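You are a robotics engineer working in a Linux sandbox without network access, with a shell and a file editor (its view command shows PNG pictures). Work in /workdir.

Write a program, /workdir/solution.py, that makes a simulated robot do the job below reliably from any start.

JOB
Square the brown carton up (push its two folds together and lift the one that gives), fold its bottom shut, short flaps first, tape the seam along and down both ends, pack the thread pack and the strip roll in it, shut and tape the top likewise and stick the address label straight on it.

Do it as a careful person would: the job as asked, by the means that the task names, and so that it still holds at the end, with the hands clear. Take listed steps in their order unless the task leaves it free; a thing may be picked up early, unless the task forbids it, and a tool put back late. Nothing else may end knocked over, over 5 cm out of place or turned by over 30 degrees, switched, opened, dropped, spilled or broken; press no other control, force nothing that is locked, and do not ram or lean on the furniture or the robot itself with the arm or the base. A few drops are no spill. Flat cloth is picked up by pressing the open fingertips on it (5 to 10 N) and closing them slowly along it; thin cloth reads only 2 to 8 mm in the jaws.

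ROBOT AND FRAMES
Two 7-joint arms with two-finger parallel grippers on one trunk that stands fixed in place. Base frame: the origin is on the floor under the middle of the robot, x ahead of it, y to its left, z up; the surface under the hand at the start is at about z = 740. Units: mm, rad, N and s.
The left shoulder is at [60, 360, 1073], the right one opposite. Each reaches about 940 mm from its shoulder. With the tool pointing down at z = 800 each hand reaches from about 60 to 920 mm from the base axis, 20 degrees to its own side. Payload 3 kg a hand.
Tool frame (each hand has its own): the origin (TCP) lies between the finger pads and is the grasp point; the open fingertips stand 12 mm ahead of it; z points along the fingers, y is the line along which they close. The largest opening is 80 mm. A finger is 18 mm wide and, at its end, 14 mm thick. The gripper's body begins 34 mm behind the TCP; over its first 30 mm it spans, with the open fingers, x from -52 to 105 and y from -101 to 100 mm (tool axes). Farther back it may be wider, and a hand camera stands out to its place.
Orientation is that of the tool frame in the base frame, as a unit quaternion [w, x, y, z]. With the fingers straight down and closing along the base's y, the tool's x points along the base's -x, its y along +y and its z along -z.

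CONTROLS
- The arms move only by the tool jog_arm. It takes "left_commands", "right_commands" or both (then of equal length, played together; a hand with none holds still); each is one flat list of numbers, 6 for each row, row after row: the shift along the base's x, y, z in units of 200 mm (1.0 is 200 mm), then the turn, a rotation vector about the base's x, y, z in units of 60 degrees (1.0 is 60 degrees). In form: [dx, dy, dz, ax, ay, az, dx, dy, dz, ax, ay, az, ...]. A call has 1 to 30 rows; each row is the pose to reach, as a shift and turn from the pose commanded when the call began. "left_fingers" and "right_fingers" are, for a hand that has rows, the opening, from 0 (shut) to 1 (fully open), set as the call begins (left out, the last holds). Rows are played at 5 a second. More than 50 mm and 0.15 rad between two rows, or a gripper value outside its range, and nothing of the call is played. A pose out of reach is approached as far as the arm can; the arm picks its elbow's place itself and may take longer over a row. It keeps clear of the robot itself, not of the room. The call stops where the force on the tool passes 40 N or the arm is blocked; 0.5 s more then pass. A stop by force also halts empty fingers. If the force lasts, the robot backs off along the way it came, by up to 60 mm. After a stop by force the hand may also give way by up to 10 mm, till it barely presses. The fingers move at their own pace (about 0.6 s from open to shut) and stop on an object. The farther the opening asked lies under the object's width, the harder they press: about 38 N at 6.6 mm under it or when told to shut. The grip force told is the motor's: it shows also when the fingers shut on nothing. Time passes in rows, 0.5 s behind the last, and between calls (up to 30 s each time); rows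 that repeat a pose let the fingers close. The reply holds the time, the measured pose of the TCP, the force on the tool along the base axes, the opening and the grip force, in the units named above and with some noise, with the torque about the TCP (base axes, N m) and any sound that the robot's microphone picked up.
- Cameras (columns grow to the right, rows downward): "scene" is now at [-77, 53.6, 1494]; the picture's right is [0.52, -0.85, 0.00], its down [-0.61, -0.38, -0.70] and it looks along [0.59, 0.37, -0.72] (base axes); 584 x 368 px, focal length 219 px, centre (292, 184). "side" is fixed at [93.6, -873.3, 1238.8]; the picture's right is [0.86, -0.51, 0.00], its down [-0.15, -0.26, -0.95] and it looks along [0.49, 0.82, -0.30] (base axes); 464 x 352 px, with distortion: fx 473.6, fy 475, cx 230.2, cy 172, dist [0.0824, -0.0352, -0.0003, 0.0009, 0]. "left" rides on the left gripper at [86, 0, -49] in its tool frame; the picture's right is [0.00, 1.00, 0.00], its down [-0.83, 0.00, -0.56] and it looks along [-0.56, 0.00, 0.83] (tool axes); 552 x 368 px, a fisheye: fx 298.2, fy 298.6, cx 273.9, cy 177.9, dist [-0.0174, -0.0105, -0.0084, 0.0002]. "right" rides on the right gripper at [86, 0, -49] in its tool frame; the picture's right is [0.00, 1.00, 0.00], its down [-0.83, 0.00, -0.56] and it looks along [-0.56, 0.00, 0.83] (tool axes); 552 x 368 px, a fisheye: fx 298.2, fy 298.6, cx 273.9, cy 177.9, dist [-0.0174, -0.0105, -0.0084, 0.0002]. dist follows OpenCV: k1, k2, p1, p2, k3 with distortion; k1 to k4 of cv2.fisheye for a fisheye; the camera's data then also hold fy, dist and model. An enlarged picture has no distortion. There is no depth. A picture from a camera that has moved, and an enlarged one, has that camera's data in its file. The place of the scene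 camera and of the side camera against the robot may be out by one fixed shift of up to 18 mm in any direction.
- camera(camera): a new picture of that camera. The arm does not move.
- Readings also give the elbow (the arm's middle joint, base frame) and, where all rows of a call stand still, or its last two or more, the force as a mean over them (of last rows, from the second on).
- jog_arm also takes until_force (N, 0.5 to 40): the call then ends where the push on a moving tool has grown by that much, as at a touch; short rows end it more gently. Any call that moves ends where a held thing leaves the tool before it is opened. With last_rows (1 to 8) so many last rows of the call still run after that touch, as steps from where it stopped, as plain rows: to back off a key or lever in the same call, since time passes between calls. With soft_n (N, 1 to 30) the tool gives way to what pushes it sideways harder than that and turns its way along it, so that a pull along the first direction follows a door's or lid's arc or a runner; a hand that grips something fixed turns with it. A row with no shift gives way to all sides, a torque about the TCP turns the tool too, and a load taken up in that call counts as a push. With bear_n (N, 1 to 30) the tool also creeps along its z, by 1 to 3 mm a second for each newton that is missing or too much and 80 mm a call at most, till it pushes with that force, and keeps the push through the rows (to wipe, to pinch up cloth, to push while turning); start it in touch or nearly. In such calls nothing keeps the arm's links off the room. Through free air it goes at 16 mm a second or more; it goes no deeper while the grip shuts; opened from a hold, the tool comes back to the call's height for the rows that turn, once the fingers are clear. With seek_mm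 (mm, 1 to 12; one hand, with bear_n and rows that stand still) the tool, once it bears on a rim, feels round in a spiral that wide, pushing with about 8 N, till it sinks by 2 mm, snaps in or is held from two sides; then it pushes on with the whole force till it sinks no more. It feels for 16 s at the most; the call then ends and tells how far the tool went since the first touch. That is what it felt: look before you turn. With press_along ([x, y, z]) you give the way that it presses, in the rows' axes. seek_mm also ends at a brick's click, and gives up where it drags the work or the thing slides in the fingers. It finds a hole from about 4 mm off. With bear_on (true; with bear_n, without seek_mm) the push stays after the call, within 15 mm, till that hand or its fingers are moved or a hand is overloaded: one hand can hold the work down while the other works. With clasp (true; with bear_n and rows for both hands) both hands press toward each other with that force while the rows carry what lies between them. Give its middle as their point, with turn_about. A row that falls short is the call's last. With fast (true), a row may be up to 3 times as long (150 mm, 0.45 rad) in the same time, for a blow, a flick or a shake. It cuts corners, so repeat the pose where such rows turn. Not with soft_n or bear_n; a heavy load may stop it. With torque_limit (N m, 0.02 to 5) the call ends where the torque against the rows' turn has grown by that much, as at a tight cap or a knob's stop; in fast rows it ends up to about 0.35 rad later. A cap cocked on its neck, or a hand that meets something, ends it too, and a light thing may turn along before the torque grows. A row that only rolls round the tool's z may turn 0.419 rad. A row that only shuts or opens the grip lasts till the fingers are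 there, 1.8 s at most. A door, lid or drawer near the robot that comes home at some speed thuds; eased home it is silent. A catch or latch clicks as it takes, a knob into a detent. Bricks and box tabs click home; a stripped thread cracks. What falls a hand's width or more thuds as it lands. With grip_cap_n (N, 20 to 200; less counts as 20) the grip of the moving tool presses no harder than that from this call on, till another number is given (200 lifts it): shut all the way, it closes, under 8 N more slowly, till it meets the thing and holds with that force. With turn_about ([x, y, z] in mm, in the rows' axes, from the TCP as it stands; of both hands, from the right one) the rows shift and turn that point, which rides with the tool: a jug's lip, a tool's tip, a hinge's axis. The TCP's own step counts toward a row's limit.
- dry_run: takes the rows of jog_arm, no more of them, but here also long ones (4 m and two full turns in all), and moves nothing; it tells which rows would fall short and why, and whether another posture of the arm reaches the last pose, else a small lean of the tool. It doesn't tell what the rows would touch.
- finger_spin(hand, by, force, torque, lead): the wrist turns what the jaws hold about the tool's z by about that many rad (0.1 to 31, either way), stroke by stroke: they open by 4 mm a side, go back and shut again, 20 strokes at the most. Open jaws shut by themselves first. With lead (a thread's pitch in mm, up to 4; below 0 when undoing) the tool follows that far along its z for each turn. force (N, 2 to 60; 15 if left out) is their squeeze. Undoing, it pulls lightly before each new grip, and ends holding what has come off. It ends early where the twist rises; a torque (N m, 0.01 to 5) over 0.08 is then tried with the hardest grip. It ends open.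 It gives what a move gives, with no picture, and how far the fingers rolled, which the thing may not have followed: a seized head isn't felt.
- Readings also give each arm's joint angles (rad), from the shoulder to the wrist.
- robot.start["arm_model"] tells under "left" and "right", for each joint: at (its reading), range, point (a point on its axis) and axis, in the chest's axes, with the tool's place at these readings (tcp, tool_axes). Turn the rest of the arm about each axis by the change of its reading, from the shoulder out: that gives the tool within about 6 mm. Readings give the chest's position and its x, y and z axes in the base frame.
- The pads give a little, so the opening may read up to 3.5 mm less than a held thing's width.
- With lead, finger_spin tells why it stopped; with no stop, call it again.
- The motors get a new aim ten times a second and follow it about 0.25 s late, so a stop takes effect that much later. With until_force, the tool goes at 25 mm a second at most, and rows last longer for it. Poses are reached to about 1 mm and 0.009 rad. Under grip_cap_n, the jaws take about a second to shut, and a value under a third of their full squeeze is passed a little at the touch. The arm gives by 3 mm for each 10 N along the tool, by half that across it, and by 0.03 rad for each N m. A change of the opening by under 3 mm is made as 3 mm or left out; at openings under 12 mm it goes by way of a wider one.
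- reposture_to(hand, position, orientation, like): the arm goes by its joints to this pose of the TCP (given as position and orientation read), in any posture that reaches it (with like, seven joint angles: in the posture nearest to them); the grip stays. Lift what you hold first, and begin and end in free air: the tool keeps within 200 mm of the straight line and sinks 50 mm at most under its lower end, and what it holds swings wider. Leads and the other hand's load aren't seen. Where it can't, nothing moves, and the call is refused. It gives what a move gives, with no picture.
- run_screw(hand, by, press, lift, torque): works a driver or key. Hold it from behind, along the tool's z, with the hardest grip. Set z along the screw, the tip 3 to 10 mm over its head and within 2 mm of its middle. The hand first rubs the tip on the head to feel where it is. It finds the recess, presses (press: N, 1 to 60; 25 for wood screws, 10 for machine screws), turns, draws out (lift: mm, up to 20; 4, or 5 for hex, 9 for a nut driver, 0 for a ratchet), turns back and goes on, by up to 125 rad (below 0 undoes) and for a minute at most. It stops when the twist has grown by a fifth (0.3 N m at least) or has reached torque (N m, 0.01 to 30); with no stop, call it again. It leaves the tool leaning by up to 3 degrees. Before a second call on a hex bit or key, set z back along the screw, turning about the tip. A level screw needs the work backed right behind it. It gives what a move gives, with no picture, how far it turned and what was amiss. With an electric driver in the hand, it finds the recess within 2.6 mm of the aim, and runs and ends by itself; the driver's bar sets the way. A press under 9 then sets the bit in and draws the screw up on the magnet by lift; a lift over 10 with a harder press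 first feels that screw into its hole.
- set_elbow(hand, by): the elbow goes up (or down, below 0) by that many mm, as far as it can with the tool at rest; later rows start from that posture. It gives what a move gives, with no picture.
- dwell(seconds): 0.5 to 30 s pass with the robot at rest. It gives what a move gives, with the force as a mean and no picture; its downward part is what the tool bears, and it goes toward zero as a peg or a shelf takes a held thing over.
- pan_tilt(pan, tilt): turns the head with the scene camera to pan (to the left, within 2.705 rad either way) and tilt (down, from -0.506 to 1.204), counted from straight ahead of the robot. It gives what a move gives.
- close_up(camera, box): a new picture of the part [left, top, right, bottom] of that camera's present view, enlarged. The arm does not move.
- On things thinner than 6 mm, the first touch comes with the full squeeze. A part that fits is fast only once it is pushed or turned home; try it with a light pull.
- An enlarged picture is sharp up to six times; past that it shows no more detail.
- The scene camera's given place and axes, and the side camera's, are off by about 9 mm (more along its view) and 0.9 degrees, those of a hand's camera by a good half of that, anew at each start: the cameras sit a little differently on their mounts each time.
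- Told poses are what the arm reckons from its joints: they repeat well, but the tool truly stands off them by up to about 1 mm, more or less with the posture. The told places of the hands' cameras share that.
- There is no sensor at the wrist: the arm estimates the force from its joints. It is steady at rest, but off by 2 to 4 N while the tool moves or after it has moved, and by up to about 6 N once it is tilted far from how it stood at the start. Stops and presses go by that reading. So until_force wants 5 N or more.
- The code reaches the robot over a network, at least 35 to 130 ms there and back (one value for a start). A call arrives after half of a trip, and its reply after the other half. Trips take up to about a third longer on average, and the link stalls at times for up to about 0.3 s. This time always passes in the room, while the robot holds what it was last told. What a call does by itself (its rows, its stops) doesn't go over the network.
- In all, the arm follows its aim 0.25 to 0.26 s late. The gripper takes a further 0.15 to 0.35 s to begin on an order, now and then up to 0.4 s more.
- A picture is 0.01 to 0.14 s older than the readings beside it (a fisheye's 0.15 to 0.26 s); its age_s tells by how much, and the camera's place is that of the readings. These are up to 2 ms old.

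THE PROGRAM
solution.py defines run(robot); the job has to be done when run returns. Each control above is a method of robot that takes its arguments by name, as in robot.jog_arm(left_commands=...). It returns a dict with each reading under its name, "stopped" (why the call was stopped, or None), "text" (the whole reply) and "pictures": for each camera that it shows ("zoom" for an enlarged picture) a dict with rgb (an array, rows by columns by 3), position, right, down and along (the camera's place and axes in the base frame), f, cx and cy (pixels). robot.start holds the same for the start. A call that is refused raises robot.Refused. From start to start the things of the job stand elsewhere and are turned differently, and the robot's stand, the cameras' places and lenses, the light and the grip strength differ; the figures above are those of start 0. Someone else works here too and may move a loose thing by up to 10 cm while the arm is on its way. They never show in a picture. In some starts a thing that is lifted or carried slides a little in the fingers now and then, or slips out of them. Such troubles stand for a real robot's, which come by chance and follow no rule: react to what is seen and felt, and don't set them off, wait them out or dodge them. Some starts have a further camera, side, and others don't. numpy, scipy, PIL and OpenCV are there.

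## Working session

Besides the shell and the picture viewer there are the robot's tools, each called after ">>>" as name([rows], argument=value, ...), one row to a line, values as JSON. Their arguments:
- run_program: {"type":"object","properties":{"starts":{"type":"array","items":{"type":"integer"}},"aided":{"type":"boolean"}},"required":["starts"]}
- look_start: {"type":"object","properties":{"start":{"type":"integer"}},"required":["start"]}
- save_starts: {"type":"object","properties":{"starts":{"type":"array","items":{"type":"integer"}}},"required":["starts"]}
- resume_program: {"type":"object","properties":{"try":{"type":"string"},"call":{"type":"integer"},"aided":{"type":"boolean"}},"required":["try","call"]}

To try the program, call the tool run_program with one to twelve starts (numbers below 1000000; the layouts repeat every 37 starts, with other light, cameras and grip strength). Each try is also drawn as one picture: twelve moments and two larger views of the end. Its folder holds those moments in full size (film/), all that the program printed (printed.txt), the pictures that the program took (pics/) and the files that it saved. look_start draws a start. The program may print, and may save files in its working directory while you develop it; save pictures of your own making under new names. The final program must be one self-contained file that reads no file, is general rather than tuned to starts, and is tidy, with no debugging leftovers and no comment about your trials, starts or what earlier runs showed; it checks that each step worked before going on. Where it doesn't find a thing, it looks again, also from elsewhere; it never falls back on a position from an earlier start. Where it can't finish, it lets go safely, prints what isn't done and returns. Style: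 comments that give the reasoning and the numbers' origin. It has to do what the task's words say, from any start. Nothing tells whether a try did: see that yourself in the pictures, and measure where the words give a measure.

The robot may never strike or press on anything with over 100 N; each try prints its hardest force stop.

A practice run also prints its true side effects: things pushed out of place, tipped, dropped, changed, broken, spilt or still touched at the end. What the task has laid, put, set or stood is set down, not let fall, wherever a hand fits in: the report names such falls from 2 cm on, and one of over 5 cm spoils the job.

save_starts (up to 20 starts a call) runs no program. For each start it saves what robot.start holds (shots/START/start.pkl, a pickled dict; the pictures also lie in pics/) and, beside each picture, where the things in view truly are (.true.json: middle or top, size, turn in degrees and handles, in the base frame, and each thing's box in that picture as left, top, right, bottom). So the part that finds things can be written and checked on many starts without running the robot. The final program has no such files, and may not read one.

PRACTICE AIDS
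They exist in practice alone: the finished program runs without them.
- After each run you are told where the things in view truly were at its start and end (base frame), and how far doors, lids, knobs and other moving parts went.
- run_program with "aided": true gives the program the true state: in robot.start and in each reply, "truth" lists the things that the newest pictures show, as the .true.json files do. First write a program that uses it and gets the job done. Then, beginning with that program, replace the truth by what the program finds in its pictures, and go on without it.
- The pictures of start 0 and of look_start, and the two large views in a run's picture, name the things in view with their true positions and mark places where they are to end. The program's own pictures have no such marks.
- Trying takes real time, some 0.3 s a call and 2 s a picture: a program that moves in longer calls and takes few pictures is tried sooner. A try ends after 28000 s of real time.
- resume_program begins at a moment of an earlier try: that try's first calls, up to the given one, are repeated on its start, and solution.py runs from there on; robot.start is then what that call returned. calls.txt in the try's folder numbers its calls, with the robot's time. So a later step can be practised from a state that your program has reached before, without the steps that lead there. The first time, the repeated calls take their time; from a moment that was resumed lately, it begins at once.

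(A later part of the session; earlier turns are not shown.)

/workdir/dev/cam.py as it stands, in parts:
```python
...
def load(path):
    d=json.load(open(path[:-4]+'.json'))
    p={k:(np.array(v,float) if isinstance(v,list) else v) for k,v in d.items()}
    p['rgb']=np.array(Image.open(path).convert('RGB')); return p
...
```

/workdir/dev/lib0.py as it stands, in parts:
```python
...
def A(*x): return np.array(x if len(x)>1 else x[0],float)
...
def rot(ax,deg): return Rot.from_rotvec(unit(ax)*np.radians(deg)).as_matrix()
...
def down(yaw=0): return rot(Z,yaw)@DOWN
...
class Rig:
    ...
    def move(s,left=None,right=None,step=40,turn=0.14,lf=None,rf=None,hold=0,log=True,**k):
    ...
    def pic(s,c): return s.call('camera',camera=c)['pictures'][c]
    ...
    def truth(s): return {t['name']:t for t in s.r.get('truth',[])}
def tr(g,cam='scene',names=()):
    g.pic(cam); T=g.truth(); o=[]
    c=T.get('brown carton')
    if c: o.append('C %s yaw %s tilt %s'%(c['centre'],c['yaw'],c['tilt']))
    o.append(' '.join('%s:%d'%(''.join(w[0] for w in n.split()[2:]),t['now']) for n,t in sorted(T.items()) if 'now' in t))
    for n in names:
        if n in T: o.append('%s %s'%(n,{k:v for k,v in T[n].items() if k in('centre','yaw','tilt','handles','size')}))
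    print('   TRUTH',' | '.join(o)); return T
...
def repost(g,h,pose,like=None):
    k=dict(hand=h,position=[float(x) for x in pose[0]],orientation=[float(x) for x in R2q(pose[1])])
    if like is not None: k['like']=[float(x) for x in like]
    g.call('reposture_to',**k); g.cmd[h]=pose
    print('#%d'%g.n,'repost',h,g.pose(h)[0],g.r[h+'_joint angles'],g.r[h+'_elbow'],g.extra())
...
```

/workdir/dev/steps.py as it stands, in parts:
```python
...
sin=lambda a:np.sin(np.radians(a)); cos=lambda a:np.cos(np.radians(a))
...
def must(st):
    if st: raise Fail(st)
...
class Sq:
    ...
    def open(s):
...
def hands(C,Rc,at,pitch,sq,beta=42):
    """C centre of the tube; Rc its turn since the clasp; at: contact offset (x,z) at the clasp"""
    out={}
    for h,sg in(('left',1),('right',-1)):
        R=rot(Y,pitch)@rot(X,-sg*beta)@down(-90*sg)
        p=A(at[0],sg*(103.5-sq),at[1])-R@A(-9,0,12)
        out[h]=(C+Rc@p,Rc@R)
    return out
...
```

```bash
cd /workdir; ls; ls dev; cat dev/lib0.py; cat dev/steps.py; cat solution.py
```

```text
dev
pics
runs
shots
solution.py
start0
__pycache__
cam.py
fitnull.py
kin.py
layouts.py
lib0.py
m.png
m2.png
mont.py
srch.py
steps.py
summ.py
t1.py
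import numpy as np, cv2, kin
from scipy.spatial.transform import Rotation as Rot, Slerp
np.set_printoptions(precision=1,suppress=True,linewidth=160)
def A(*x): return np.array(x if len(x)>1 else x[0],float)
def unit(v): v=np.asarray(v,float); return v/np.linalg.norm(v)
def q2R(q): return Rot.from_quat([q[1],q[2],q[3],q[0]]).as_matrix()
def R2q(R): x,y,z,w=Rot.from_matrix(R).as_quat(); return [w,x,y,z]
def rot(ax,deg): return Rot.from_rotvec(unit(ax)*np.radians(deg)).as_matrix()
X,Y,Z=np.eye(3)
DOWN=np.array([[-1,0,0],[0,1,0],[0,0,-1.]]).T
def down(yaw=0): return rot(Z,yaw)@DOWN
def frame(z,y):
    z=unit(z); y=unit(np.asarray(y,float)-z*np.dot(y,z)); return np.column_stack([np.cross(y,z),y,z])
CAMP=A(86,0,-49); CAMR=np.column_stack([A(0,1,0),unit([-.827,0,-.562]),unit([-.562,0,.827])])
def campose(eye,target,right):
    al=unit(A(target)-A(eye)); r=unit(A(right)-al*np.dot(right,al)); Rc=np.column_stack([r,np.cross(al,r),al])
    R=Rc@CAMR.T; return A(eye)-R@CAMP,R
HULL=np.array([[x,y,z] for x in(-31,31) for y in(-101,101) for z in(-36,-100)]+[[-52,y,z] for y in(-20,20) for z in(-36,-80)]+[[105,y,z] for y in(-15,15) for z in(-45,-70)]+[[80,y,-36] for y in(-15,15)],float)
class Rig:
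    def __init__(s,robot):
        s.robot=robot; s.r=robot.start; s.cmd={}; s.n=0
        for h in('left','right'): s.sync(h)
    def pose(s,h): return A(s.r[h+'_position']),q2R(s.r[h+'_orientation'])
    def sync(s,h): s.cmd[h]=s.pose(h)
    def force(s,h): return A(s.r[h+'_force'])
    def call(s,name,**k):
        s.r={**s.r,**getattr(s.robot,name)(**k)}; s.n+=1
        import json
        with open('log.jsonl','a') as f: f.write(json.dumps({'n':s.n,'name':name,'args':k,'r':{a:b for a,b in s.r.items() if a not in('pictures',)}},default=lambda o:np.asarray(o).tolist())+'\n')
        return s.r
    def move(s,left=None,right=None,step=40,turn=0.14,lf=None,rf=None,hold=0,log=True,**k):
        ways={h:(w if isinstance(w,list) else [w]) for h,w in(('left',left),('right',right)) if w is not None}
        n=max(len(w) for w in ways.values())
        cur={h:s.cmd[h] for h in ways}; rows={h:[] for h in ways}
        for i in range(n):
            nxt={}
            for h,w in ways.items():
                p,R=w[min(i,len(w)-1)]
                nxt[h]=(cur[h][0] if p is None else A(p),cur[h][1] if R is None else R)
            rv={h:Rot.from_matrix(nxt[h][1]@cur[h][1].T).as_rotvec() for h in ways}
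            m=max(1,*[int(np.ceil(max(np.linalg.norm(nxt[h][0]-cur[h][0])/step,np.linalg.norm(rv[h])/turn)-1e-6)) for h in ways])
            for j in range(1,m+1):
                for h in ways: rows[h].append((cur[h][0]+(nxt[h][0]-cur[h][0])*j/m,Rot.from_rotvec(rv[h]*j/m).as_matrix()@cur[h][1]))
            cur=nxt
        for h in ways: rows[h]+=[rows[h][-1]]*hold
        for h in ways:
            for p,R in rows[h]:
                zz=(HULL@R.T+p)[:,2].min()
                if zz<741: raise RuntimeError('hull under the table %s %s %.1f'%(h,p,zz))
        N=len(next(iter(rows.values()))); a=0
        while a<N:
            nc=int(np.ceil((N-a)/30)); per=int(np.ceil((N-a)/nc))
            if 'left' in ways:
                for attempt in range(2):
                    q=A(s.r['left_joint angles']); ok=0
                    for p,R in rows['left'][a:a+per]:
                        q=kin.ik('left',q,p,R)
                        if kin.fk('left',q)[2][2:4,1].max()>395: break
                        ok+=1
                    if ok>=min(per,2) or attempt: break
                    s.call('set_elbow',hand='left',by=150); print('  elbow',s.r['left_elbow'],s.r['left_joint angles'],s.extra())
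                per=max(ok,1)
            kw=dict(k)
            for h in ways:
                p0,R0=s.cmd[h]
                kw[h+'_commands']=[float(v) for p,R in rows[h][a:a+per] for v in(*((p-p0)/200),*(Rot.from_matrix(R@R0.T).as_rotvec()/(np.pi/3)))]
            if lf is not None: kw['left_fingers']=lf/80
            if rf is not None: kw['right_fingers']=rf/80
            s.call('jog_arm',**kw)
            for h in ways: s.cmd[h]=rows[h][a:a+per][-1]
            if s.r['stopped']:
                for h in ways: s.sync(h)
                break
            a+=per
        for h in ways:
            e=s.pose(h)[0]-s.cmd[h][0]
            if log: print('#%d'%s.n,'%.1f'%s.r['clock'],h[0],s.pose(h)[0],'err',e,'F',s.force(h),'op',s.r[h+'_opening'],'ey',s.r[h+'_elbow'][1], s.extra() if h==list(ways)[-1] else '')
            if np.linalg.norm(e)>12 or 'bear_n' in k or 'soft_n' in k: s.sync(h)
        return s.r['stopped']
    def extra(s):
        keep=[l for l in s.r['text'].split('\n') if not l.startswith(('clock','left_','right_','chest','head pan','left joints','right joints'))]
        return ' | '.join(k.replace('the force on the tool changed by as much as was asked','TOUCH').split('; the commanded')[0] for k in keep if not k.startswith(('stops so far','hardest')))[:200]
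    def pic(s,c): return s.call('camera',camera=c)['pictures'][c]
    def zoom(s,c,box): return s.call('close_up',camera=c,box=[int(b) for b in box])['pictures']['zoom']
    def truth(s): return {t['name']:t for t in s.r.get('truth',[])}
def tr(g,cam='scene',names=()):
    g.pic(cam); T=g.truth(); o=[]
    c=T.get('brown carton')
    if c: o.append('C %s yaw %s tilt %s'%(c['centre'],c['yaw'],c['tilt']))
    o.append(' '.join('%s:%d'%(''.join(w[0] for w in n.split()[2:]),t['now']) for n,t in sorted(T.items()) if 'now' in t))
    for n in names:
        if n in T: o.append('%s %s'%(n,{k:v for k,v in T[n].items() if k in('centre','yaw','tilt','handles','size')}))
    print('   TRUTH',' | '.join(o)); return T
from cam import project
def zat(g,cam,P,half,p=None):
    p=p or g.pic(cam); u,v=project(p,P); H,W=p['rgb'].shape[:2]
    u=np.clip(u,half,W-1-half); v=np.clip(v,half,H-1-half)
    return g.zoom(cam,[u-half,v-half,u+half,v+half])
def repost(g,h,pose,like=None):
    k=dict(hand=h,position=[float(x) for x in pose[0]],orientation=[float(x) for x in R2q(pose[1])])
    if like is not None: k['like']=[float(x) for x in like]
    g.call('reposture_to',**k); g.cmd[h]=pose
    print('#%d'%g.n,'repost',h,g.pose(h)[0],g.r[h+'_joint angles'],g.r[h+'_elbow'],g.extra())
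def gunpose(roller,T,psi):
    a=-Z*np.cos(np.radians(psi))-T*np.sin(np.radians(psi)); c=np.cross(-Z,-T); b=np.cross(c,a)
    return roller-184*a+37.5*b, np.column_stack([-a,b,-c])
from lib0 import *
sin=lambda a:np.sin(np.radians(a)); cos=lambda a:np.cos(np.radians(a))
class Fail(Exception): pass
def must(st):
    if st: raise Fail(st)
def ang(g):
    T=tr(g); return T
class Sq:
    def __init__(s,g,c2): s.g=g; s.c=A(c2)
    def W(s,a,u,h): return A(s.c[0],s.c[1]+170-140*(1-cos(min(a,90)))-u,743.5+h)
    def L(s,a,pre,lift,t=None):
        t=np.interp(a,[15,45],[0,25]) if t is None else t
        zz=A(sin(t),-cos(t)); mx=A(cos(t),sin(t)); h=-2.5+12*cos(t)+9*sin(t)
        tip=A(0,h)+9*mx+12*zz
        u=-tip[0]-3.5*sin(a)+(0 if tip[1]>0 else -np.tan(np.radians(t))*tip[1])
        u=min(u,(A(-sin(a),cos(a))@(A(0,h)+50*mx-45*zz)-3.5)/sin(a))
        return s.W(a,u+pre,h+lift),rot(X,-t)@down(-90)
    def P(s,a,pre,lift):
        return s.W(a,200+140*cos(a)+3.5*sin(a)+9-pre,140*sin(a)-3.5*cos(a)+4+lift),down(90)
    def V(s,a,pre,gap,w=50):
        t=np.interp(a,[100,125],[15,0]); t0=15
        zt=A(-sin(t),-cos(t)); yt=A(-cos(t),sin(t))
        # the top fingertip keeps its place on the back wall from 90 degrees on
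        b=min(a,90); y0=A(-cos(t0),sin(t0)); hl=140*sin(b)+3.5+gap; hr=hl-w*sin(t0)
        Q=A(200+140*cos(b)+3.5*sin(b),140*sin(b)-3.5*cos(b))
        ur=max(Q[0]+(Q[1]-hr)*-np.tan(np.radians(t0)), 200+(3.5+hr*cos(b))/sin(b))
        tip=A(ur-pre,hr)+w*y0+140*A(cos(a)-cos(b),sin(a)-sin(b))
        p=tip-w/2*yt-12*zt
        return s.W(a,*p),rot(X,t)@down(0)
    def open(s):
        g=s.g; c2=s.c; zt=752.5; RL=down(-90); RR=down(90)
        g.move(left=(c2+200*Y+Z*800,RL),right=(c2-200*Y+Z*800,RR),lf=50,rf=50,log=False)
        g.move(left=(c2+200*Y+Z*760,RL),right=(c2-200*Y+Z*760,RR),step=15,log=False)
        must(g.move(left=[(c2+200*Y+Z*zt,RL),(c2+168.5*Y+Z*zt,RL)],right=[(c2-200*Y+Z*zt,RR),(c2-168.5*Y+Z*zt,RR)],step=4,hold=2))
        must(g.move(right=(c2-168.5*Y+Z*(zt+15),RR),step=3,hold=1,log=False))
        pre=lambda a:np.interp(a,[8,14,22,45,90],[9,6.5,3.5,2,1.5]); lift=lambda a:np.interp(a,[8,16],[0,4])
        aa=[10,12,14,16,19,22,26,30,35,40,45,50,55,60,65,70,75,80,85,90]
        must(g.move(right=[s.P(a,pre(a),lift(a)) for a in aa],left=[s.L(a,pre(a),lift(a)) for a in aa],hold=1)); tr(g)
        aa=[80,70,60,50,45,35]; pre=lambda a:np.interp(a,[35,50,80],[-4,0,1])
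        must(g.move(right=[s.P(a,pre(a),3) for a in aa],left=[s.L(a,pre(a),3,25) for a in aa])); tr(g)
    def over(s,top=150,hold=0):
        g=s.g; a0=35
        p=g.cmd['right'][0]; v=s.V(a0,-32,0)
        g.move(right=[(p+A(0,-10,70),None),(v[0]+Z*55,v[1])],log=False)
        must(g.move(right=v,left=s.L(a0,-2,1.5,25),step=10,log=False)); tr(g)
        pre=lambda a:np.interp(a,[22,45,90,100],[3,2,1.5,0]); gap=lambda a:np.interp(a,[35,42,75,90,105,125],[0,2,1,-6,-5,-1])
        must(g.move(right=s.V(35,2.5,0),left=s.L(35,2.5,1.5,25),step=6)); tr(g)
        aa=[40,45,50,55,60,65,70,75,80,85,89,93]
        must(g.move(right=[s.V(a,pre(a),gap(a)) for a in aa],left=[s.L(a,pre(a),1.5,25) for a in aa],step=14,hold=1)); tr(g)
        pl=g.cmd['left'][0]
        g.move(left=(pl+A(0,12,0),None),step=3); tr(g)
        g.move(left=[(pl+A(0,30,5),None),(pl+A(0,60,170),None),((500,250,1000),down(-90))],log=False); tr(g)
        must(g.move(right=[s.V(a,pre(a),gap(a)) for a in np.arange(95,top+1,5)],step=13,hold=1)); tr(g)
        if hold: g.call('dwell',seconds=hold)
        must(g.move(right=[s.V(a,pre(a),np.interp(a,[95,125],[2,-1])) for a in np.arange(top-5,94,-5)],step=13,hold=1)); tr(g)
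        g.move(right=(g.cmd['right'][0]+A(0,-30,50),None),step=15,log=False); tr(g)

def hands(C,Rc,at,pitch,sq,beta=42):
    """C centre of the tube; Rc its turn since the clasp; at: contact offset (x,z) at the clasp"""
    out={}
    for h,sg in(('left',1),('right',-1)):
        R=rot(Y,pitch)@rot(X,-sg*beta)@down(-90*sg)
        p=A(at[0],sg*(103.5-sq),at[1])-R@A(-9,0,12)
        out[h]=(C+Rc@p,Rc@R)
    return out
def go(g,seq,**k):
    return g.move(left=[s['left'] for s in seq],right=[s['right'] for s in seq],**k)
def roll(g,C0,C1,at,pitch,yaw0=0,yaw1=0,turn=90,top=895,sq=3):
    C0=A(C0); C1=A(C1); R0=rot(Z,yaw0); R1=rot(Z,yaw1)@rot(Y,turn)
    go(g,[hands(C0+Z*110,R0,at,pitch,-35)],lf=45,rf=45)
    must(go(g,[hands(C0,R0,at,pitch,-20)],step=25))
    must(go(g,[hands(C0,R0,at,pitch,sq)],step=4,hold=2)); tr(g)
    seq=[hands(C0+Z*10,R0,at,pitch,sq)]
    for f in np.linspace(0,1,13)[1:]:
        C=C0+(C1-C0)*f; C[2]=C0[2]+(C1[2]-C0[2])*f+12+(top-(C0[2]+C1[2])/2-12)*np.sin(np.pi*f)
        seq.append(hands(C,rot(Z,yaw0+(yaw1-yaw0)*f)@rot(Y,turn*f),at,pitch,sq))
    must(go(g,seq,step=15,hold=1)); tr(g)
    must(go(g,[hands(C1+Z*.5,R1,at,pitch,sq)],step=4,hold=1)); tr(g)
    go(g,[hands(C1,R1,at,pitch,-8)],step=4,log=False)
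    go(g,[hands(C1,R1,at,pitch,-35),hands(C1+Z*130,R1,at,pitch,-50)],step=30,log=False); tr(g)
import sys,time; sys.path.insert(0,'/workdir/dev')
from steps import *
def run(robot):
    g=Rig(robot)
    try:
        g.move(right=((490,-230,980),None),log=False)
        roll(g,(490,-102,813.5),(490,-40,859),(0,42),-45); g.pic('side')
        print({k:v for k,v in g.truth().items() if 'flap' in k or k=='brown carton'})
    except Fail as e: print('FAIL',e)
```

```bash
cd /workdir; cat dev/srch.py dev/kin.py dev/cam.py dev/mont.py; ls tries 2>/dev/null | tail -5
```

```text
from lib0 import *
import kin
np.set_printoptions(precision=2,suppress=True,linewidth=170)
def low(h,q):
    p,R,pts,ax=kin.fk(h,q); H=HULL@R.T+p
    sp=[(pts[5],60),(pts[5]+ax[5]*70,55),(pts[5]-ax[5]*70,55),(pts[6],55),(p-R[:,2]*130,55),(pts[6]-R[:,2]*40,45)]
    return H[:,2].min(),min(c[2]-r for c,r in sp)
def evalpath(h,poses,n=30,top=2):
    P=kin.dense(poses); res=[]
    for q in kin.solve_all(h,*P[0],n=n):
        qs,err=kin.follow(h,q,P)
        if err>2: continue
        F=[kin.fk(h,x) for x in qs]; pts=np.array([f[2] for f in F])
        ey=pts[:,2:4,1].max() if h=='left' else -pts[:,2:4,1].min()
        if ey>(385 if h=='left' else 520): continue
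        sv=min(np.linalg.svd(kin.jac(h,x)[2]*np.r_[3,3,3,1,1,1][:,None])[1][-1] for x in qs)
        mg=min(kin.margin(h,x) for x in qs); L=np.array([low(h,x) for x in qs]).min(0)
        if pts[:,3,2].min()<1050: continue
        res.append((min(mg,.5)+sv,mg,sv,ey,L,qs[0],qs[-1],np.abs(np.diff(qs,axis=0)).sum(0).max()))
    res.sort(key=lambda r:-r[0]); return res[:top]
def show(tag,res):
    if not res: print(tag,'none'); return
    r=res[0]; print(tag,'mg %.2f sv %.2f ey %d low'%r[1:4],r[4].round(),r[5],r[6],'trav %.1f'%r[7])
if __name__=='__main__':
  from multiprocessing import Pool
  def job(a):
    beta,cam,p0,h=a; sg=1 if h=='left' else -1; poses=[]
    for f in np.linspace(0,1,7):
        R=rot(Y,p0+90*f)@rot(X,-sg*beta)@down(-90*sg*cam)
        poses.append((A(470+45*f,20+sg*115,860+60*np.sin(np.pi*f)),R))
    return evalpath(h,poses,n=16)
  J=[(b,c,p,h) for b,c in((42,1),(55,1),(67,-1),(80,-1)) for p in(-90,-45,-20,0) for h in('left','right')]
  for j,r in zip(J,Pool(8).map(job,J)): show(str(j),r)
import numpy as np, pickle
from scipy.spatial.transform import Rotation as Rot
ST=pickle.load(open('/workdir/shots/0/start.pkl','rb')); MODEL=ST['arm_model']; CH=np.array([0,0,1073.1])
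def rodr(a,t):
    K=np.array([[0,-a[2],a[1]],[a[2],0,-a[0]],[-a[1],a[0],0]]); return np.eye(3)+np.sin(t)*K+(1-np.cos(t))*K@K
def fk(h,q):
    m=MODEL[h]; R=np.eye(3); t=CH.copy(); pts=[];axs=[]
    for i in range(7):
        a=np.array(m['axis'][i]); a=a/np.linalg.norm(a); p=np.array(m['point'][i])
        pts.append(R@p+t); axs.append(R@a)
        Ri=rodr(a,q[i]-m['at'][i]); t=R@(p-Ri@p)+t; R=R@Ri
    return R@np.array(m['tcp'])+t, R@np.array(m['tool_axes']).T, np.array(pts),np.array(axs)
if __name__=='__main__':
    np.set_printoptions(precision=2,suppress=True)
    for h,q in(('left',[-0.675, 0.609, 0.984, 2.569, 0.248, 0.101, -1.653]),('right',[-0.831, 0.559, 1.011, 2.601, 0.428, 0.183, -1.904]),('left',[0]*7),('right',[0]*7)):
        p,R,pts,ax=fk(h,q); print(h,p,'\n',R,'\n',np.hstack([pts,ax]))
LO={h:np.array(MODEL[h]['range'])[:,0] for h in('left','right')}; HI={h:np.array(MODEL[h]['range'])[:,1] for h in('left','right')}
def jac(h,q):
    p,R,pts,ax=fk(h,q); return p,R,np.vstack([np.cross(ax,p-pts).T/1000,ax.T]),pts
def ik(h,q,p1,R1,it=6,W=None):
    q=np.array(q,float); W=np.ones(7) if W is None else W
    for _ in range(it):
        p,R,J,_=jac(h,q); e=np.r_[(p1-p)/1000,Rot.from_matrix(R1@R.T).as_rotvec()]
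        if np.abs(e).max()<2e-4: break
        JW=J*W; dq=JW.T@np.linalg.solve(JW@J.T+1e-4*np.eye(6),e); q=np.clip(q+dq,LO[h],HI[h])
    return q
def null(h,q):
    J=jac(h,q)[2]; return np.linalg.svd(J)[2][-1]
def solve_all(h,p,R,n=40,seed=0):
    rng=np.random.default_rng(seed); out=[]
    for _ in range(n):
        q=rng.uniform(LO[h],HI[h])*[.5,.6,.5,1,1,1,1]
        for it in range(60):
            p0,R0,J,_=jac(h,q); e=np.r_[(p-p0)/1000,Rot.from_matrix(R@R0.T).as_rotvec()]
            if np.abs(e).max()<3e-4: out.append(q); break
            dq=J.T@np.linalg.solve(J@J.T+1e-3*np.eye(6),e); dq*=min(1,.5/np.abs(dq).max()); q=np.clip(q+dq,LO[h],HI[h])
    return out
def margin(h,q): return np.minimum(q-LO[h],HI[h]-q).min()
def follow(h,q,poses):
    qs=[];err=0
    for p,R in poses:
        q=ik(h,q,p,R,it=10); p0,R0,_,_=fk(h,q); err=max(err,np.linalg.norm(p-p0),100*np.linalg.norm(Rot.from_matrix(R@R0.T).as_rotvec())); qs.append(q)
    return np.array(qs),err
def dense(poses,step=30,turn=.12):
    out=[poses[0]]
    for p,R in poses[1:]:
        p0,R0=out[-1]; rv=Rot.from_matrix(R@R0.T).as_rotvec(); m=max(1,int(np.ceil(max(np.linalg.norm(p-p0)/step,np.linalg.norm(rv)/turn))))
        out+=[(p0+(p-p0)*j/m,Rot.from_rotvec(rv*j/m).as_matrix()@R0) for j in range(1,m+1)]
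    return out
def best(h,poses,n=40,top=3,ymax=395):
    P=dense(poses); res=[]
    for q in solve_all(h,*P[0],n=n):
        qs,err=follow(h,q,P); pts=np.array([fk(h,x)[2] for x in qs])
        if err<2 and (h=='right' or pts[:,2:4,1].max()<ymax): res.append((min(margin(h,x) for x in qs),qs[0],qs[-1],pts[0,3],pts[-1,3],np.abs(np.diff(qs,axis=0)).max() if len(qs)>1 else 0))
    res.sort(key=lambda r:-r[0]); return res[:top]
import numpy as np, cv2, json
from PIL import Image
def load(path):
    d=json.load(open(path[:-4]+'.json'))
    p={k:(np.array(v,float) if isinstance(v,list) else v) for k,v in d.items()}
    p['rgb']=np.array(Image.open(path).convert('RGB')); return p
def project(p,P):
    d=np.asarray(P,float)-p['position']; x,y,z=d@p['right'],d@p['down'],d@p['along']
    fy=p.get('fy',p['f']); m=p.get('model')
    if m=='fisheye':
        r=np.hypot(x,y)+1e-9; t=np.arctan2(r,z); k=p['dist']; t2=t*t
        s=t*(1+t2*(k[0]+t2*(k[1]+t2*(k[2]+t2*k[3]))))/r; a,b=x*s,y*s
        a=np.where(t>1.3,1e3,a)
    else:
        z=np.maximum(z,1e-3); a,b=x/z,y/z
        if m:
            k=p['dist']; r2=a*a+b*b; s=1+r2*(k[0]+r2*(k[1]+r2*k[4]))
            a,b=a*s+2*k[2]*a*b+k[3]*(r2+2*a*a),b*s+k[2]*(r2+2*b*b)+2*k[3]*a*b
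    return np.stack([p['cx']+p['f']*a,p['cy']+fy*b],-1)
def ray(p,uv):
    uv=np.asarray(uv,float); a=(uv[...,0]-p['cx'])/p['f']; b=(uv[...,1]-p['cy'])/p.get('fy',p['f'])
    if p.get('model')=='fisheye':
        td=np.hypot(a,b)+1e-9; t=td.copy(); k=p['dist']
        for _ in range(8): t2=t*t; t=td/(1+t2*(k[0]+t2*(k[1]+t2*(k[2]+t2*k[3]))))
        a,b,c=a*np.sin(t)/td,b*np.sin(t)/td,np.cos(t)
    else: c=np.ones_like(a)
    d=a[...,None]*p['right']+b[...,None]*p['down']+c[...,None]*p['along']
    return d/np.linalg.norm(d,axis=-1,keepdims=True)
def onz(p,uv,z):
    d=ray(p,uv); return p['position']+d*((z-p['position'][2])/d[...,2:3])
def topview(p,z,x0,x1,y0,y1,res):
    xs=np.arange(x1,x0,-res); ys=np.arange(y1,y0,-res)
    P=np.stack([*np.meshgrid(xs,ys,indexing='ij'),np.full((len(xs),len(ys)),z)],-1)
    uv=project(p,P).astype(np.float32)
    return cv2.remap(p['rgb'],uv[...,0],uv[...,1],cv2.INTER_LINEAR)
import sys,glob
from PIL import Image, ImageDraw
# usage: mont.py out cols scale files...
out,cols,sc=sys.argv[1],int(sys.argv[2]),float(sys.argv[3]); fs=sys.argv[4:]
ims=[Image.open(f).convert('RGB') for f in fs]
ims=[im.resize((int(im.width*sc),int(im.height*sc)),Image.LANCZOS) for im in ims]
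w=max(i.width for i in ims); h=max(i.height for i in ims)
M=Image.new('RGB',(w*cols,h*((len(ims)+cols-1)//cols)))
for i,im in enumerate(ims):
    ImageDraw.Draw(im).text((3,3),fs[i].split('/')[-1][:-4],fill=(255,255,0))
    M.paste(im,((i%cols)*w,(i//cols)*h))
M.save(out)
```

```bash
cd /workdir; ls runs | tail -5; ls runs/029_start5 runs/029_start5/pics | head -40; ls pics | head; python3 - <<'E'
import json
d=json.load(open('shots/5/pics/000_scene.true.json'))
print(json.dumps(d)[:5000])
E
```

```text
025_start5
026_start5
027_start5
028_start5
029_start5
runs/029_start5:
calls.txt
film
film.png
log.jsonl
pics
printed.txt
solution.py

runs/029_start5/pics:
060_scene.json
060_scene.png
066_scene.json
066_scene.png
{"time_s": 0.0, "things": [{"name": "brown carton", "centre": [635.0, 34.0, 742.0], "size": [200.0, 91.0, 4.0], "yaw": -87.0, "tilt": 0, "foot_top_z": [740.0, 743.0]}, {"name": "thread pack", "centre": [660.0, 242.0, 765.0], "size": [105.0, 38.0, 50.0], "yaw": -135.0, "tilt": 0, "foot_top_z": [740.0, 790.0], "box": [265, 173, 286, 200]}, {"name": "brown carton inside", "top": [595.0, 32.0, 813.0], "size": [188.0, 128.0], "yaw": -87.0}, {"name": "strip roll", "centre": [649.0, 352.0, 765.0], "size": [54.0, 54.0, 51.0], "yaw": -31.0, "tilt": 0, "foot_top_z": [740.0, 791.0], "box": [242, 175, 256, 192]}, {"name": "address label", "centre": [835.0, 250.0, 815.0], "size": [76.0, 114.0, 0.0], "yaw": -98.0, "tilt": 0, "foot_top_z": [814.0, 816.0], "box": [274, 143, 296, 161]}, {"name": "brown carton back wall", "centre": [643.0, -106.0, 751.0], "moves": "turns", "axis": [-1.0, -0.06, 0.0], "pivot": [648.0, -206.0, 749.0], "now": 178.0, "shut_open": [90.0, 0.0], "box": [334, 194, 389, 219]}, {"name": "brown carton right wall", "centre": [644.0, -136.0, 744.0], "moves":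 "turns", "axis": [-1.0, -0.06, 0.0], "pivot": [640.0, -66.0, 743.0], "now": 2.0, "shut_open": [90.0, 0.0]}, {"name": "brown carton back bottom flap", "centre": [562.0, -111.0, 751.0], "handles": [[536.0, -144.0, 751.0]], "moves": "turns", "axis": [0.06, -1.0, 0.0], "pivot": [597.0, -109.0, 751.0], "now": 0.0, "shut_open": [90.0, 0.0], "box": [335, 212, 390, 234]}, {"name": "brown carton back top flap", "centre": [724.0, -101.0, 751.0], "handles": [[751.0, -100.0, 751.0]], "moves": "turns", "axis": [-0.06, 1.0, 0.0], "pivot": [688.0, -103.0, 751.0], "now": 0.0, "shut_open": [90.0, 0.0], "box": [336, 183, 385, 201]}, {"name": "brown carton right bottom flap", "centre": [567.0, -140.0, 744.0], "handles": [[539.0, -120.0, 743.0]], "moves": "turns", "axis": [-0.06, 1.0, -0.03], "pivot": [603.0, -138.0, 744.0], "now": -0.0, "shut_open": [90.0, 0.0]}, {"name": "brown carton right top flap", "centre": [722.0, -132.0, 744.0], "handles": [[749.0, -130.0, 744.0]], "moves": "turns", "axis": [0.06, -1.0, 0.03], "pivot": [686.0, -134.0, 744.0], "now": -0.0, "shut_open": [90.0, 0.0]}, {"name": "brown carton front bottom flap", "centre": [554.0, 29.0, 742.0], "handles": [[525.0, 60.0, 742.0]], "moves": "turns", "axis": [-0.06, 1.0, 0.0], "pivot": [589.0, 31.0, 742.0], "now": 0.0, "shut_open": [90.0, 0.0], "box": [296, 213, 350, 230]}, {"name": "brown carton front top flap", "centre": [716.0, 38.0, 742.0], "handles": [[743.0, 40.0, 742.0]], "moves": "turns", "axis": [0.06, -1.0, 0.0], "pivot": [680.0, 36.0, 742.0], "now": 0.0, "shut_open": [90.0, 0.0]}, {"name": "brown carton left wall", "centre": [633.0, 64.0, 748.0], "moves": "turns", "axis": [-1.0, -0.06, 0.0], "pivot": [637.0, -6.0, 749.0], "now": 2.0, "shut_open": [90.0, 0.0], "box": [298, 192, 335, 211]}, {"name": "brown carton left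 bottom flap", "centre": [556.0, 59.0, 748.0], "handles": [[530.0, 36.0, 749.0]], "moves": "turns", "axis": [0.06, -1.0, 0.03], "pivot": [591.0, 61.0, 748.0], "now": 0.0, "shut_open": [90.0, 0.0], "box": [296, 207, 334, 226]}, {"name": "brown carton left top flap", "centre": [710.0, 68.0, 748.0], "handles": [[738.0, 70.0, 748.0]], "moves": "turns", "axis": [-0.06, 1.0, -0.03], "pivot": [675.0, 66.0, 748.0], "now": 0.0, "shut_open": [90.0, 0.0], "box": [302, 180, 335, 195]}]}
```

View /workdir/start0/pics/000_scene.png

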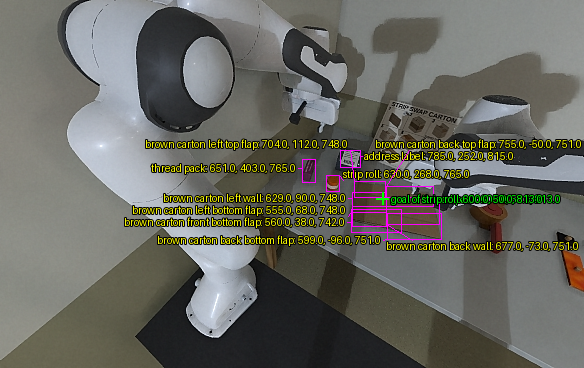

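```bash
cd /workdir; python3 - <<'E'
import re
s=open('dev/steps.py').read()
i=s.index('def hands(')
s=s[:i]+'''def hands(C,Rc,at,pitch,sq,beta=70,half=103.5):
    """C centre of the tube; Rc its turn since the clasp; at: contact offset (x,z) at the clasp"""
    out={}
    for h,sg in(('left',1),('right',-1)):
        R=rot(Y,pitch)@rot(X,-sg*beta)@down(90*sg)
        p=A(at[0],sg*(half-sq),at[1])-R@A(9,0,12)
        out[h]=(C+Rc@p,Rc@R)
    return out
def go(g,seq,**k):
    return g.move(left=[s['left'] for s in seq],right=[s['right'] for s in seq],**k)
def roll(g,C0,C1,at,pitch,yaw0=0,yaw1=0,turn=90,top=895,sq=4,beta=70,like=None,op=45):
    C0=A(C0); C1=A(C1); R0=rot(Z,yaw0); R1=rot(Z,yaw1)@rot(Y,turn)
    H=lambda C,R,s:hands(C,R,at,pitch,s,beta)
    if like is not None:
        P=H(C0+Z*110,R0,-60)
        for h in('right','left'): repost(g,h,P[h],like)
    go(g,[H(C0+Z*110,R0,-35)],lf=op,rf=op)
    must(go(g,[H(C0,R0,-20)],step=25))
    must(go(g,[H(C0,R0,sq)],step=4,hold=2)); tr(g)
    seq=[H(C0+Z*10,R0,sq)]
    for f in np.linspace(0,1,13)[1:]:
        C=C0+(C1-C0)*f; C[2]=C0[2]+(C1[2]-C0[2])*f+12+(top-(C0[2]+C1[2])/2-12)*np.sin(np.pi*f)
        seq.append(H(C,rot(Z,yaw0+(yaw1-yaw0)*f)@rot(Y,turn*f),sq))
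    must(go(g,seq,step=15,hold=1)); tr(g); g.pic('side')
    must(go(g,[H(C1+Z*.5,R1,sq)],step=4,hold=1)); tr(g)
    go(g,[H(C1,R1,-8)],step=4,log=False)
    go(g,[H(C1,R1,-35),H(C1+Z*130,R1,-50)],step=30,log=False); tr(g)
'''
open('dev/steps.py','w').write(s)
E
cat > solution.py <<'E'
import sys,time; sys.path.insert(0,'/workdir/dev')
from steps import *
def run(robot):
    g=Rig(robot)
    try:
        g.move(right=((490,-230,1000),None),log=False)
        roll(g,(490,-102,813.5),(490,-40,859),(0,30),-45,like=[0.18,0.3,0.01,2.6,1.97,1.18,-0.59]); g.pic('side')
        print({k:v for k,v in g.truth().items() if k=='brown carton'})
    except Fail as e: print('FAIL',e)
E
```

```text
(no output)
```

>>> resume_program(try="028_start5", call=42, aided=true)

```text
start 5: the program ran to its end; ended at 118 s after 16 calls; force stops 0; side effects: swap carton left bottom is still touched; swap carton right bottom is still touched; picture: runs/030_start5/film.png
truly, at the start (base frame, mm): brown carton middle [635.0, 34.0, 742.0], turned -87.0 degrees; thread pack middle [660.0, 242.0, 765.0], turned -135.0 degrees; brown carton inside top [595.0, 32.0, 813.0], turned -87.0 degrees; strip roll middle [649.0, 352.0, 765.0], turned -31.0 degrees; address label middle [835.0, 250.0, 815.0], turned -98.0 degrees; brown carton back wall middle [643.0, -106.0, 751.0], turned to 178.0 degrees (shut 90.0, open 0.0); brown carton right wall middle [644.0, -136.0, 744.0], turned to 2.0 degrees (shut 90.0, open 0.0); brown carton back bottom flap middle [562.0, -111.0, 751.0], turned to 0.0 degrees (shut 90.0, open 0.0); brown carton back top flap middle [724.0, -101.0, 751.0], turned to 0.0 degrees (shut 90.0, open 0.0); brown carton right bottom flap middle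 [567.0, -140.0, 744.0], turned to -0.0 degrees (shut 90.0, open 0.0); brown carton right top flap middle [722.0, -132.0, 744.0], turned to -0.0 degrees (shut 90.0, open 0.0); brown carton front bottom flap middle [554.0, 29.0, 742.0], turned to 0.0 degrees (shut 90.0, open 0.0); brown carton front top flap middle [716.0, 38.0, 742.0], turned to 0.0 degrees (shut 90.0, open 0.0); brown carton left wall middle [633.0, 64.0, 748.0], turned to 2.0 degrees (shut 90.0, open 0.0); brown carton left bottom flap middle [556.0, 59.0, 748.0], turned to 0.0 degrees (shut 90.0, open 0.0); brown carton left top flap middle [710.0, 68.0, 748.0], turned to 0.0 degrees (shut 90.0, open 0.0)
truly, at the end (base frame, mm): brown carton middle [297.0, -47.0, 748.0], turned -90.0 degrees; thread pack middle [660.0, 242.0, 765.0], turned -135.0 degrees; brown carton inside top [222.0, -47.0, 780.0], turned -90.0 degrees; strip roll middle [649.0, 352.0, 765.0], turned -31.0 degrees; address label middle [835.0, 250.0, 815.0], turned -98.0 degrees; brown carton right top flap middle [314.0, -149.0, 852.0], turned to -0.1 degrees (shut 90.0, open 0.0); brown carton left top flap middle [314.0, 54.0, 852.0], turned to 0.5 degrees (shut 90.0, open 0.0); brown carton front top flap middle [361.0, -47.0, 798.0], turned to 1.0 degrees (shut 90.0, open 0.0); brown carton back top flap middle [272.0, -47.0, 911.0], turned to 0.2 degrees (shut 90.0, open 0.0); red tape gun middle [636.0, -409.0, 769.0], turned 35.0 degrees; brown carton right wall middle [253.0, -149.0, 804.0], turned to 89.6 degrees (shut 90.0, open 0.0); brown carton left wall middle [253.0, 55.0, 804.0], turned to 89.6 degrees (shut 90.0, open 0.0); brown carton back wall middle [208.0, -47.0, 861.0], turned to 90.4 degrees (shut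 90.0, open 0.0); brown carton right bottom flap middle [192.0, -149.0, 756.0], turned to 0.1 degrees (shut 90.0, open 0.0); brown carton left bottom flap middle [192.0, 55.0, 757.0], turned to 0.4 degrees (shut 90.0, open 0.0); label feeder middle [860.0, 246.0, 777.0], turned -98.0 degrees
truly, parts that move: brown carton back wall turns from 90 (shut) to 0 (open) degrees: 178 at the start, 87 to 178 on the way, 90.4 at the end; brown carton right wall turns from 90 (shut) to 0 (open) degrees: 2 at the start, 2 to 93 on the way, 89.6 at the end; brown carton back bottom flap turns from 90 (shut) to 0 (open) degrees: 0 at the start, 0 to 0.3 on the way, 0.3 at the end; brown carton back top flap turns from 90 (shut) to 0 (open) degrees: 0 at the start, 0 to 0.2 on the way, 0.2 at the end; brown carton right bottom flap turns from 90 (shut) to 0 (open) degrees: -0 at the start, -0 to 0.1 on the way, 0.1 at the end; brown carton right top flap turns from 90 (shut) to 0 (open) degrees: -0 at the start, -0.1 to -0 on the way, -0.1 at the end; brown carton front bottom flap turns from 90 (shut) to 0 (open) degrees: 0 at the start, 0 to 1.2 on the way, 0.7 at the end; brown carton front top flap turns from 90 (shut) to 0 (open) degrees: 0 at the start, 0 to 9.3 on the way, 1 at the end
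#2 repost right [ 492.6 -280.7  950.9] [0.147, 0.094, -0.393, 2.581, 1.485, 1.381, -0.333] [169.1, -375.9, 1379.7] 
#3 repost left [493.7  74.6 949.6] [0.058, 0.122, 0.271, 2.538, 1.972, 1.07, -0.372] [176.0, 330.9, 1377.0] 
#4 104.5 l [493.6  51.2 950.4] err [ 0.5  0.3 -0. ] F [-0.6 -1.7 -0.8] op 45.0 ey 325.0 
#4 104.5 r [ 492.6 -254.7  950.7] err [-0.5  0.2  0.3] F [1.3 0.2 2.5] op 45.0 ey -369.9 
#5 106.1 l [493.3  36.  840.3] err [ 0.2  0.1 -0.1] F [-2.6 -0.3  2. ] op 45.0 ey 302.9 
#5 106.1 r [ 493.2 -240.2  840. ] err [ 0.1 -0.3 -0.4] F [-1.   0.8 -0.4] op 45.0 ey -346.1 
#6 108.4 l [494.1  16.3 840.5] err [1.  4.4 0.1] F [-1.   6.6  1.8] op 44.9 ey 295.9 
#6 108.4 r [ 493.1 -219.8  840.3] err [ 0.  -3.9 -0.1] F [ 0.5 -7.8  0.2] op 45.0 ey -338.0 
   TRUTH C [490.0, -102.0, 742.0] yaw -90.0 tilt 0 | bbf:0 btf:0 bw:90 fbf:0 ftf:0 lbf:0 ltf:0 lw:89 rbf:0 rtf:0 rw:89
#8 112.3 l [519.5  78.4 871.1] err [2.6 4.5 3.2] F [-0.1  6.5  9.5] op 45.8 ey 335.2 
#8 112.3 r [ 518.9 -157.4  870.5] err [ 2.  -3.5  2.6] F [ 0.7 -8.7  9.1] op 45.3 ey -315.9 
   TRUTH C [379.0, -47.0, 826.0] yaw -90.0 tilt 52 | bbf:0 btf:0 bw:87 fbf:1 ftf:8 lbf:0 ltf:0 lw:93 rbf:0 rtf:0 rw:93
#11 114.0 l [518.7  77.7 857. ] err [1.8 3.8 0.6] F [-0.3  6.4  3.1] op 45.1 ey 333.9 
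#11 114.0 r [ 518.2 -157.8  858.5] err [ 1.3 -3.9  2.1] F [ 0.5 -9.2  5.2] op 45.3 ey -315.2 
   TRUTH C [375.0, -47.0, 831.0] yaw -90.0 tilt 56 | bbf:0 btf:0 bw:87 fbf:1 ftf:9 lbf:0 ltf:0 lw:92 rbf:0 rtf:0 rw:92
   TRUTH C [297.0, -47.0, 748.0] yaw -90.0 tilt 38 | btf:0 bw:90 ftf:1 lbf:0 ltf:0 lw:89 rbf:0 rtf:0 rw:89
{'brown carton': {'name': 'brown carton', 'centre': [297.0, -47.0, 748.0], 'size': [200.0, 91.0, 4.0], 'yaw': -90.0, 'tilt': 38, 'foot_top_z': [718.0, 777.0]}}
```

```bash
cd /workdir; ls runs/030_start5/film runs/030_start5/pics; python3 dev/mont.py dev/m.png 3 1.0 $(ls runs/030_start5/pics/*.png | tail -7 | head -6)
```

```text
runs/030_start5/film:
00_95s.png
01_95s.png
02_95s.png
03_102s.png
04_108s.png
05_108s.png
06_108s.png
07_112s.png
08_114s.png
09_118s.png
10_118s.png
11_118s.png

runs/030_start5/pics:
061_scene.json
061_scene.png
070_scene.json
070_scene.png
072_scene.json
072_scene.png
073_side.json
073_side.png
075_scene.json
075_scene.png
078_scene.json
078_scene.png
079_side.json
079_side.png
```

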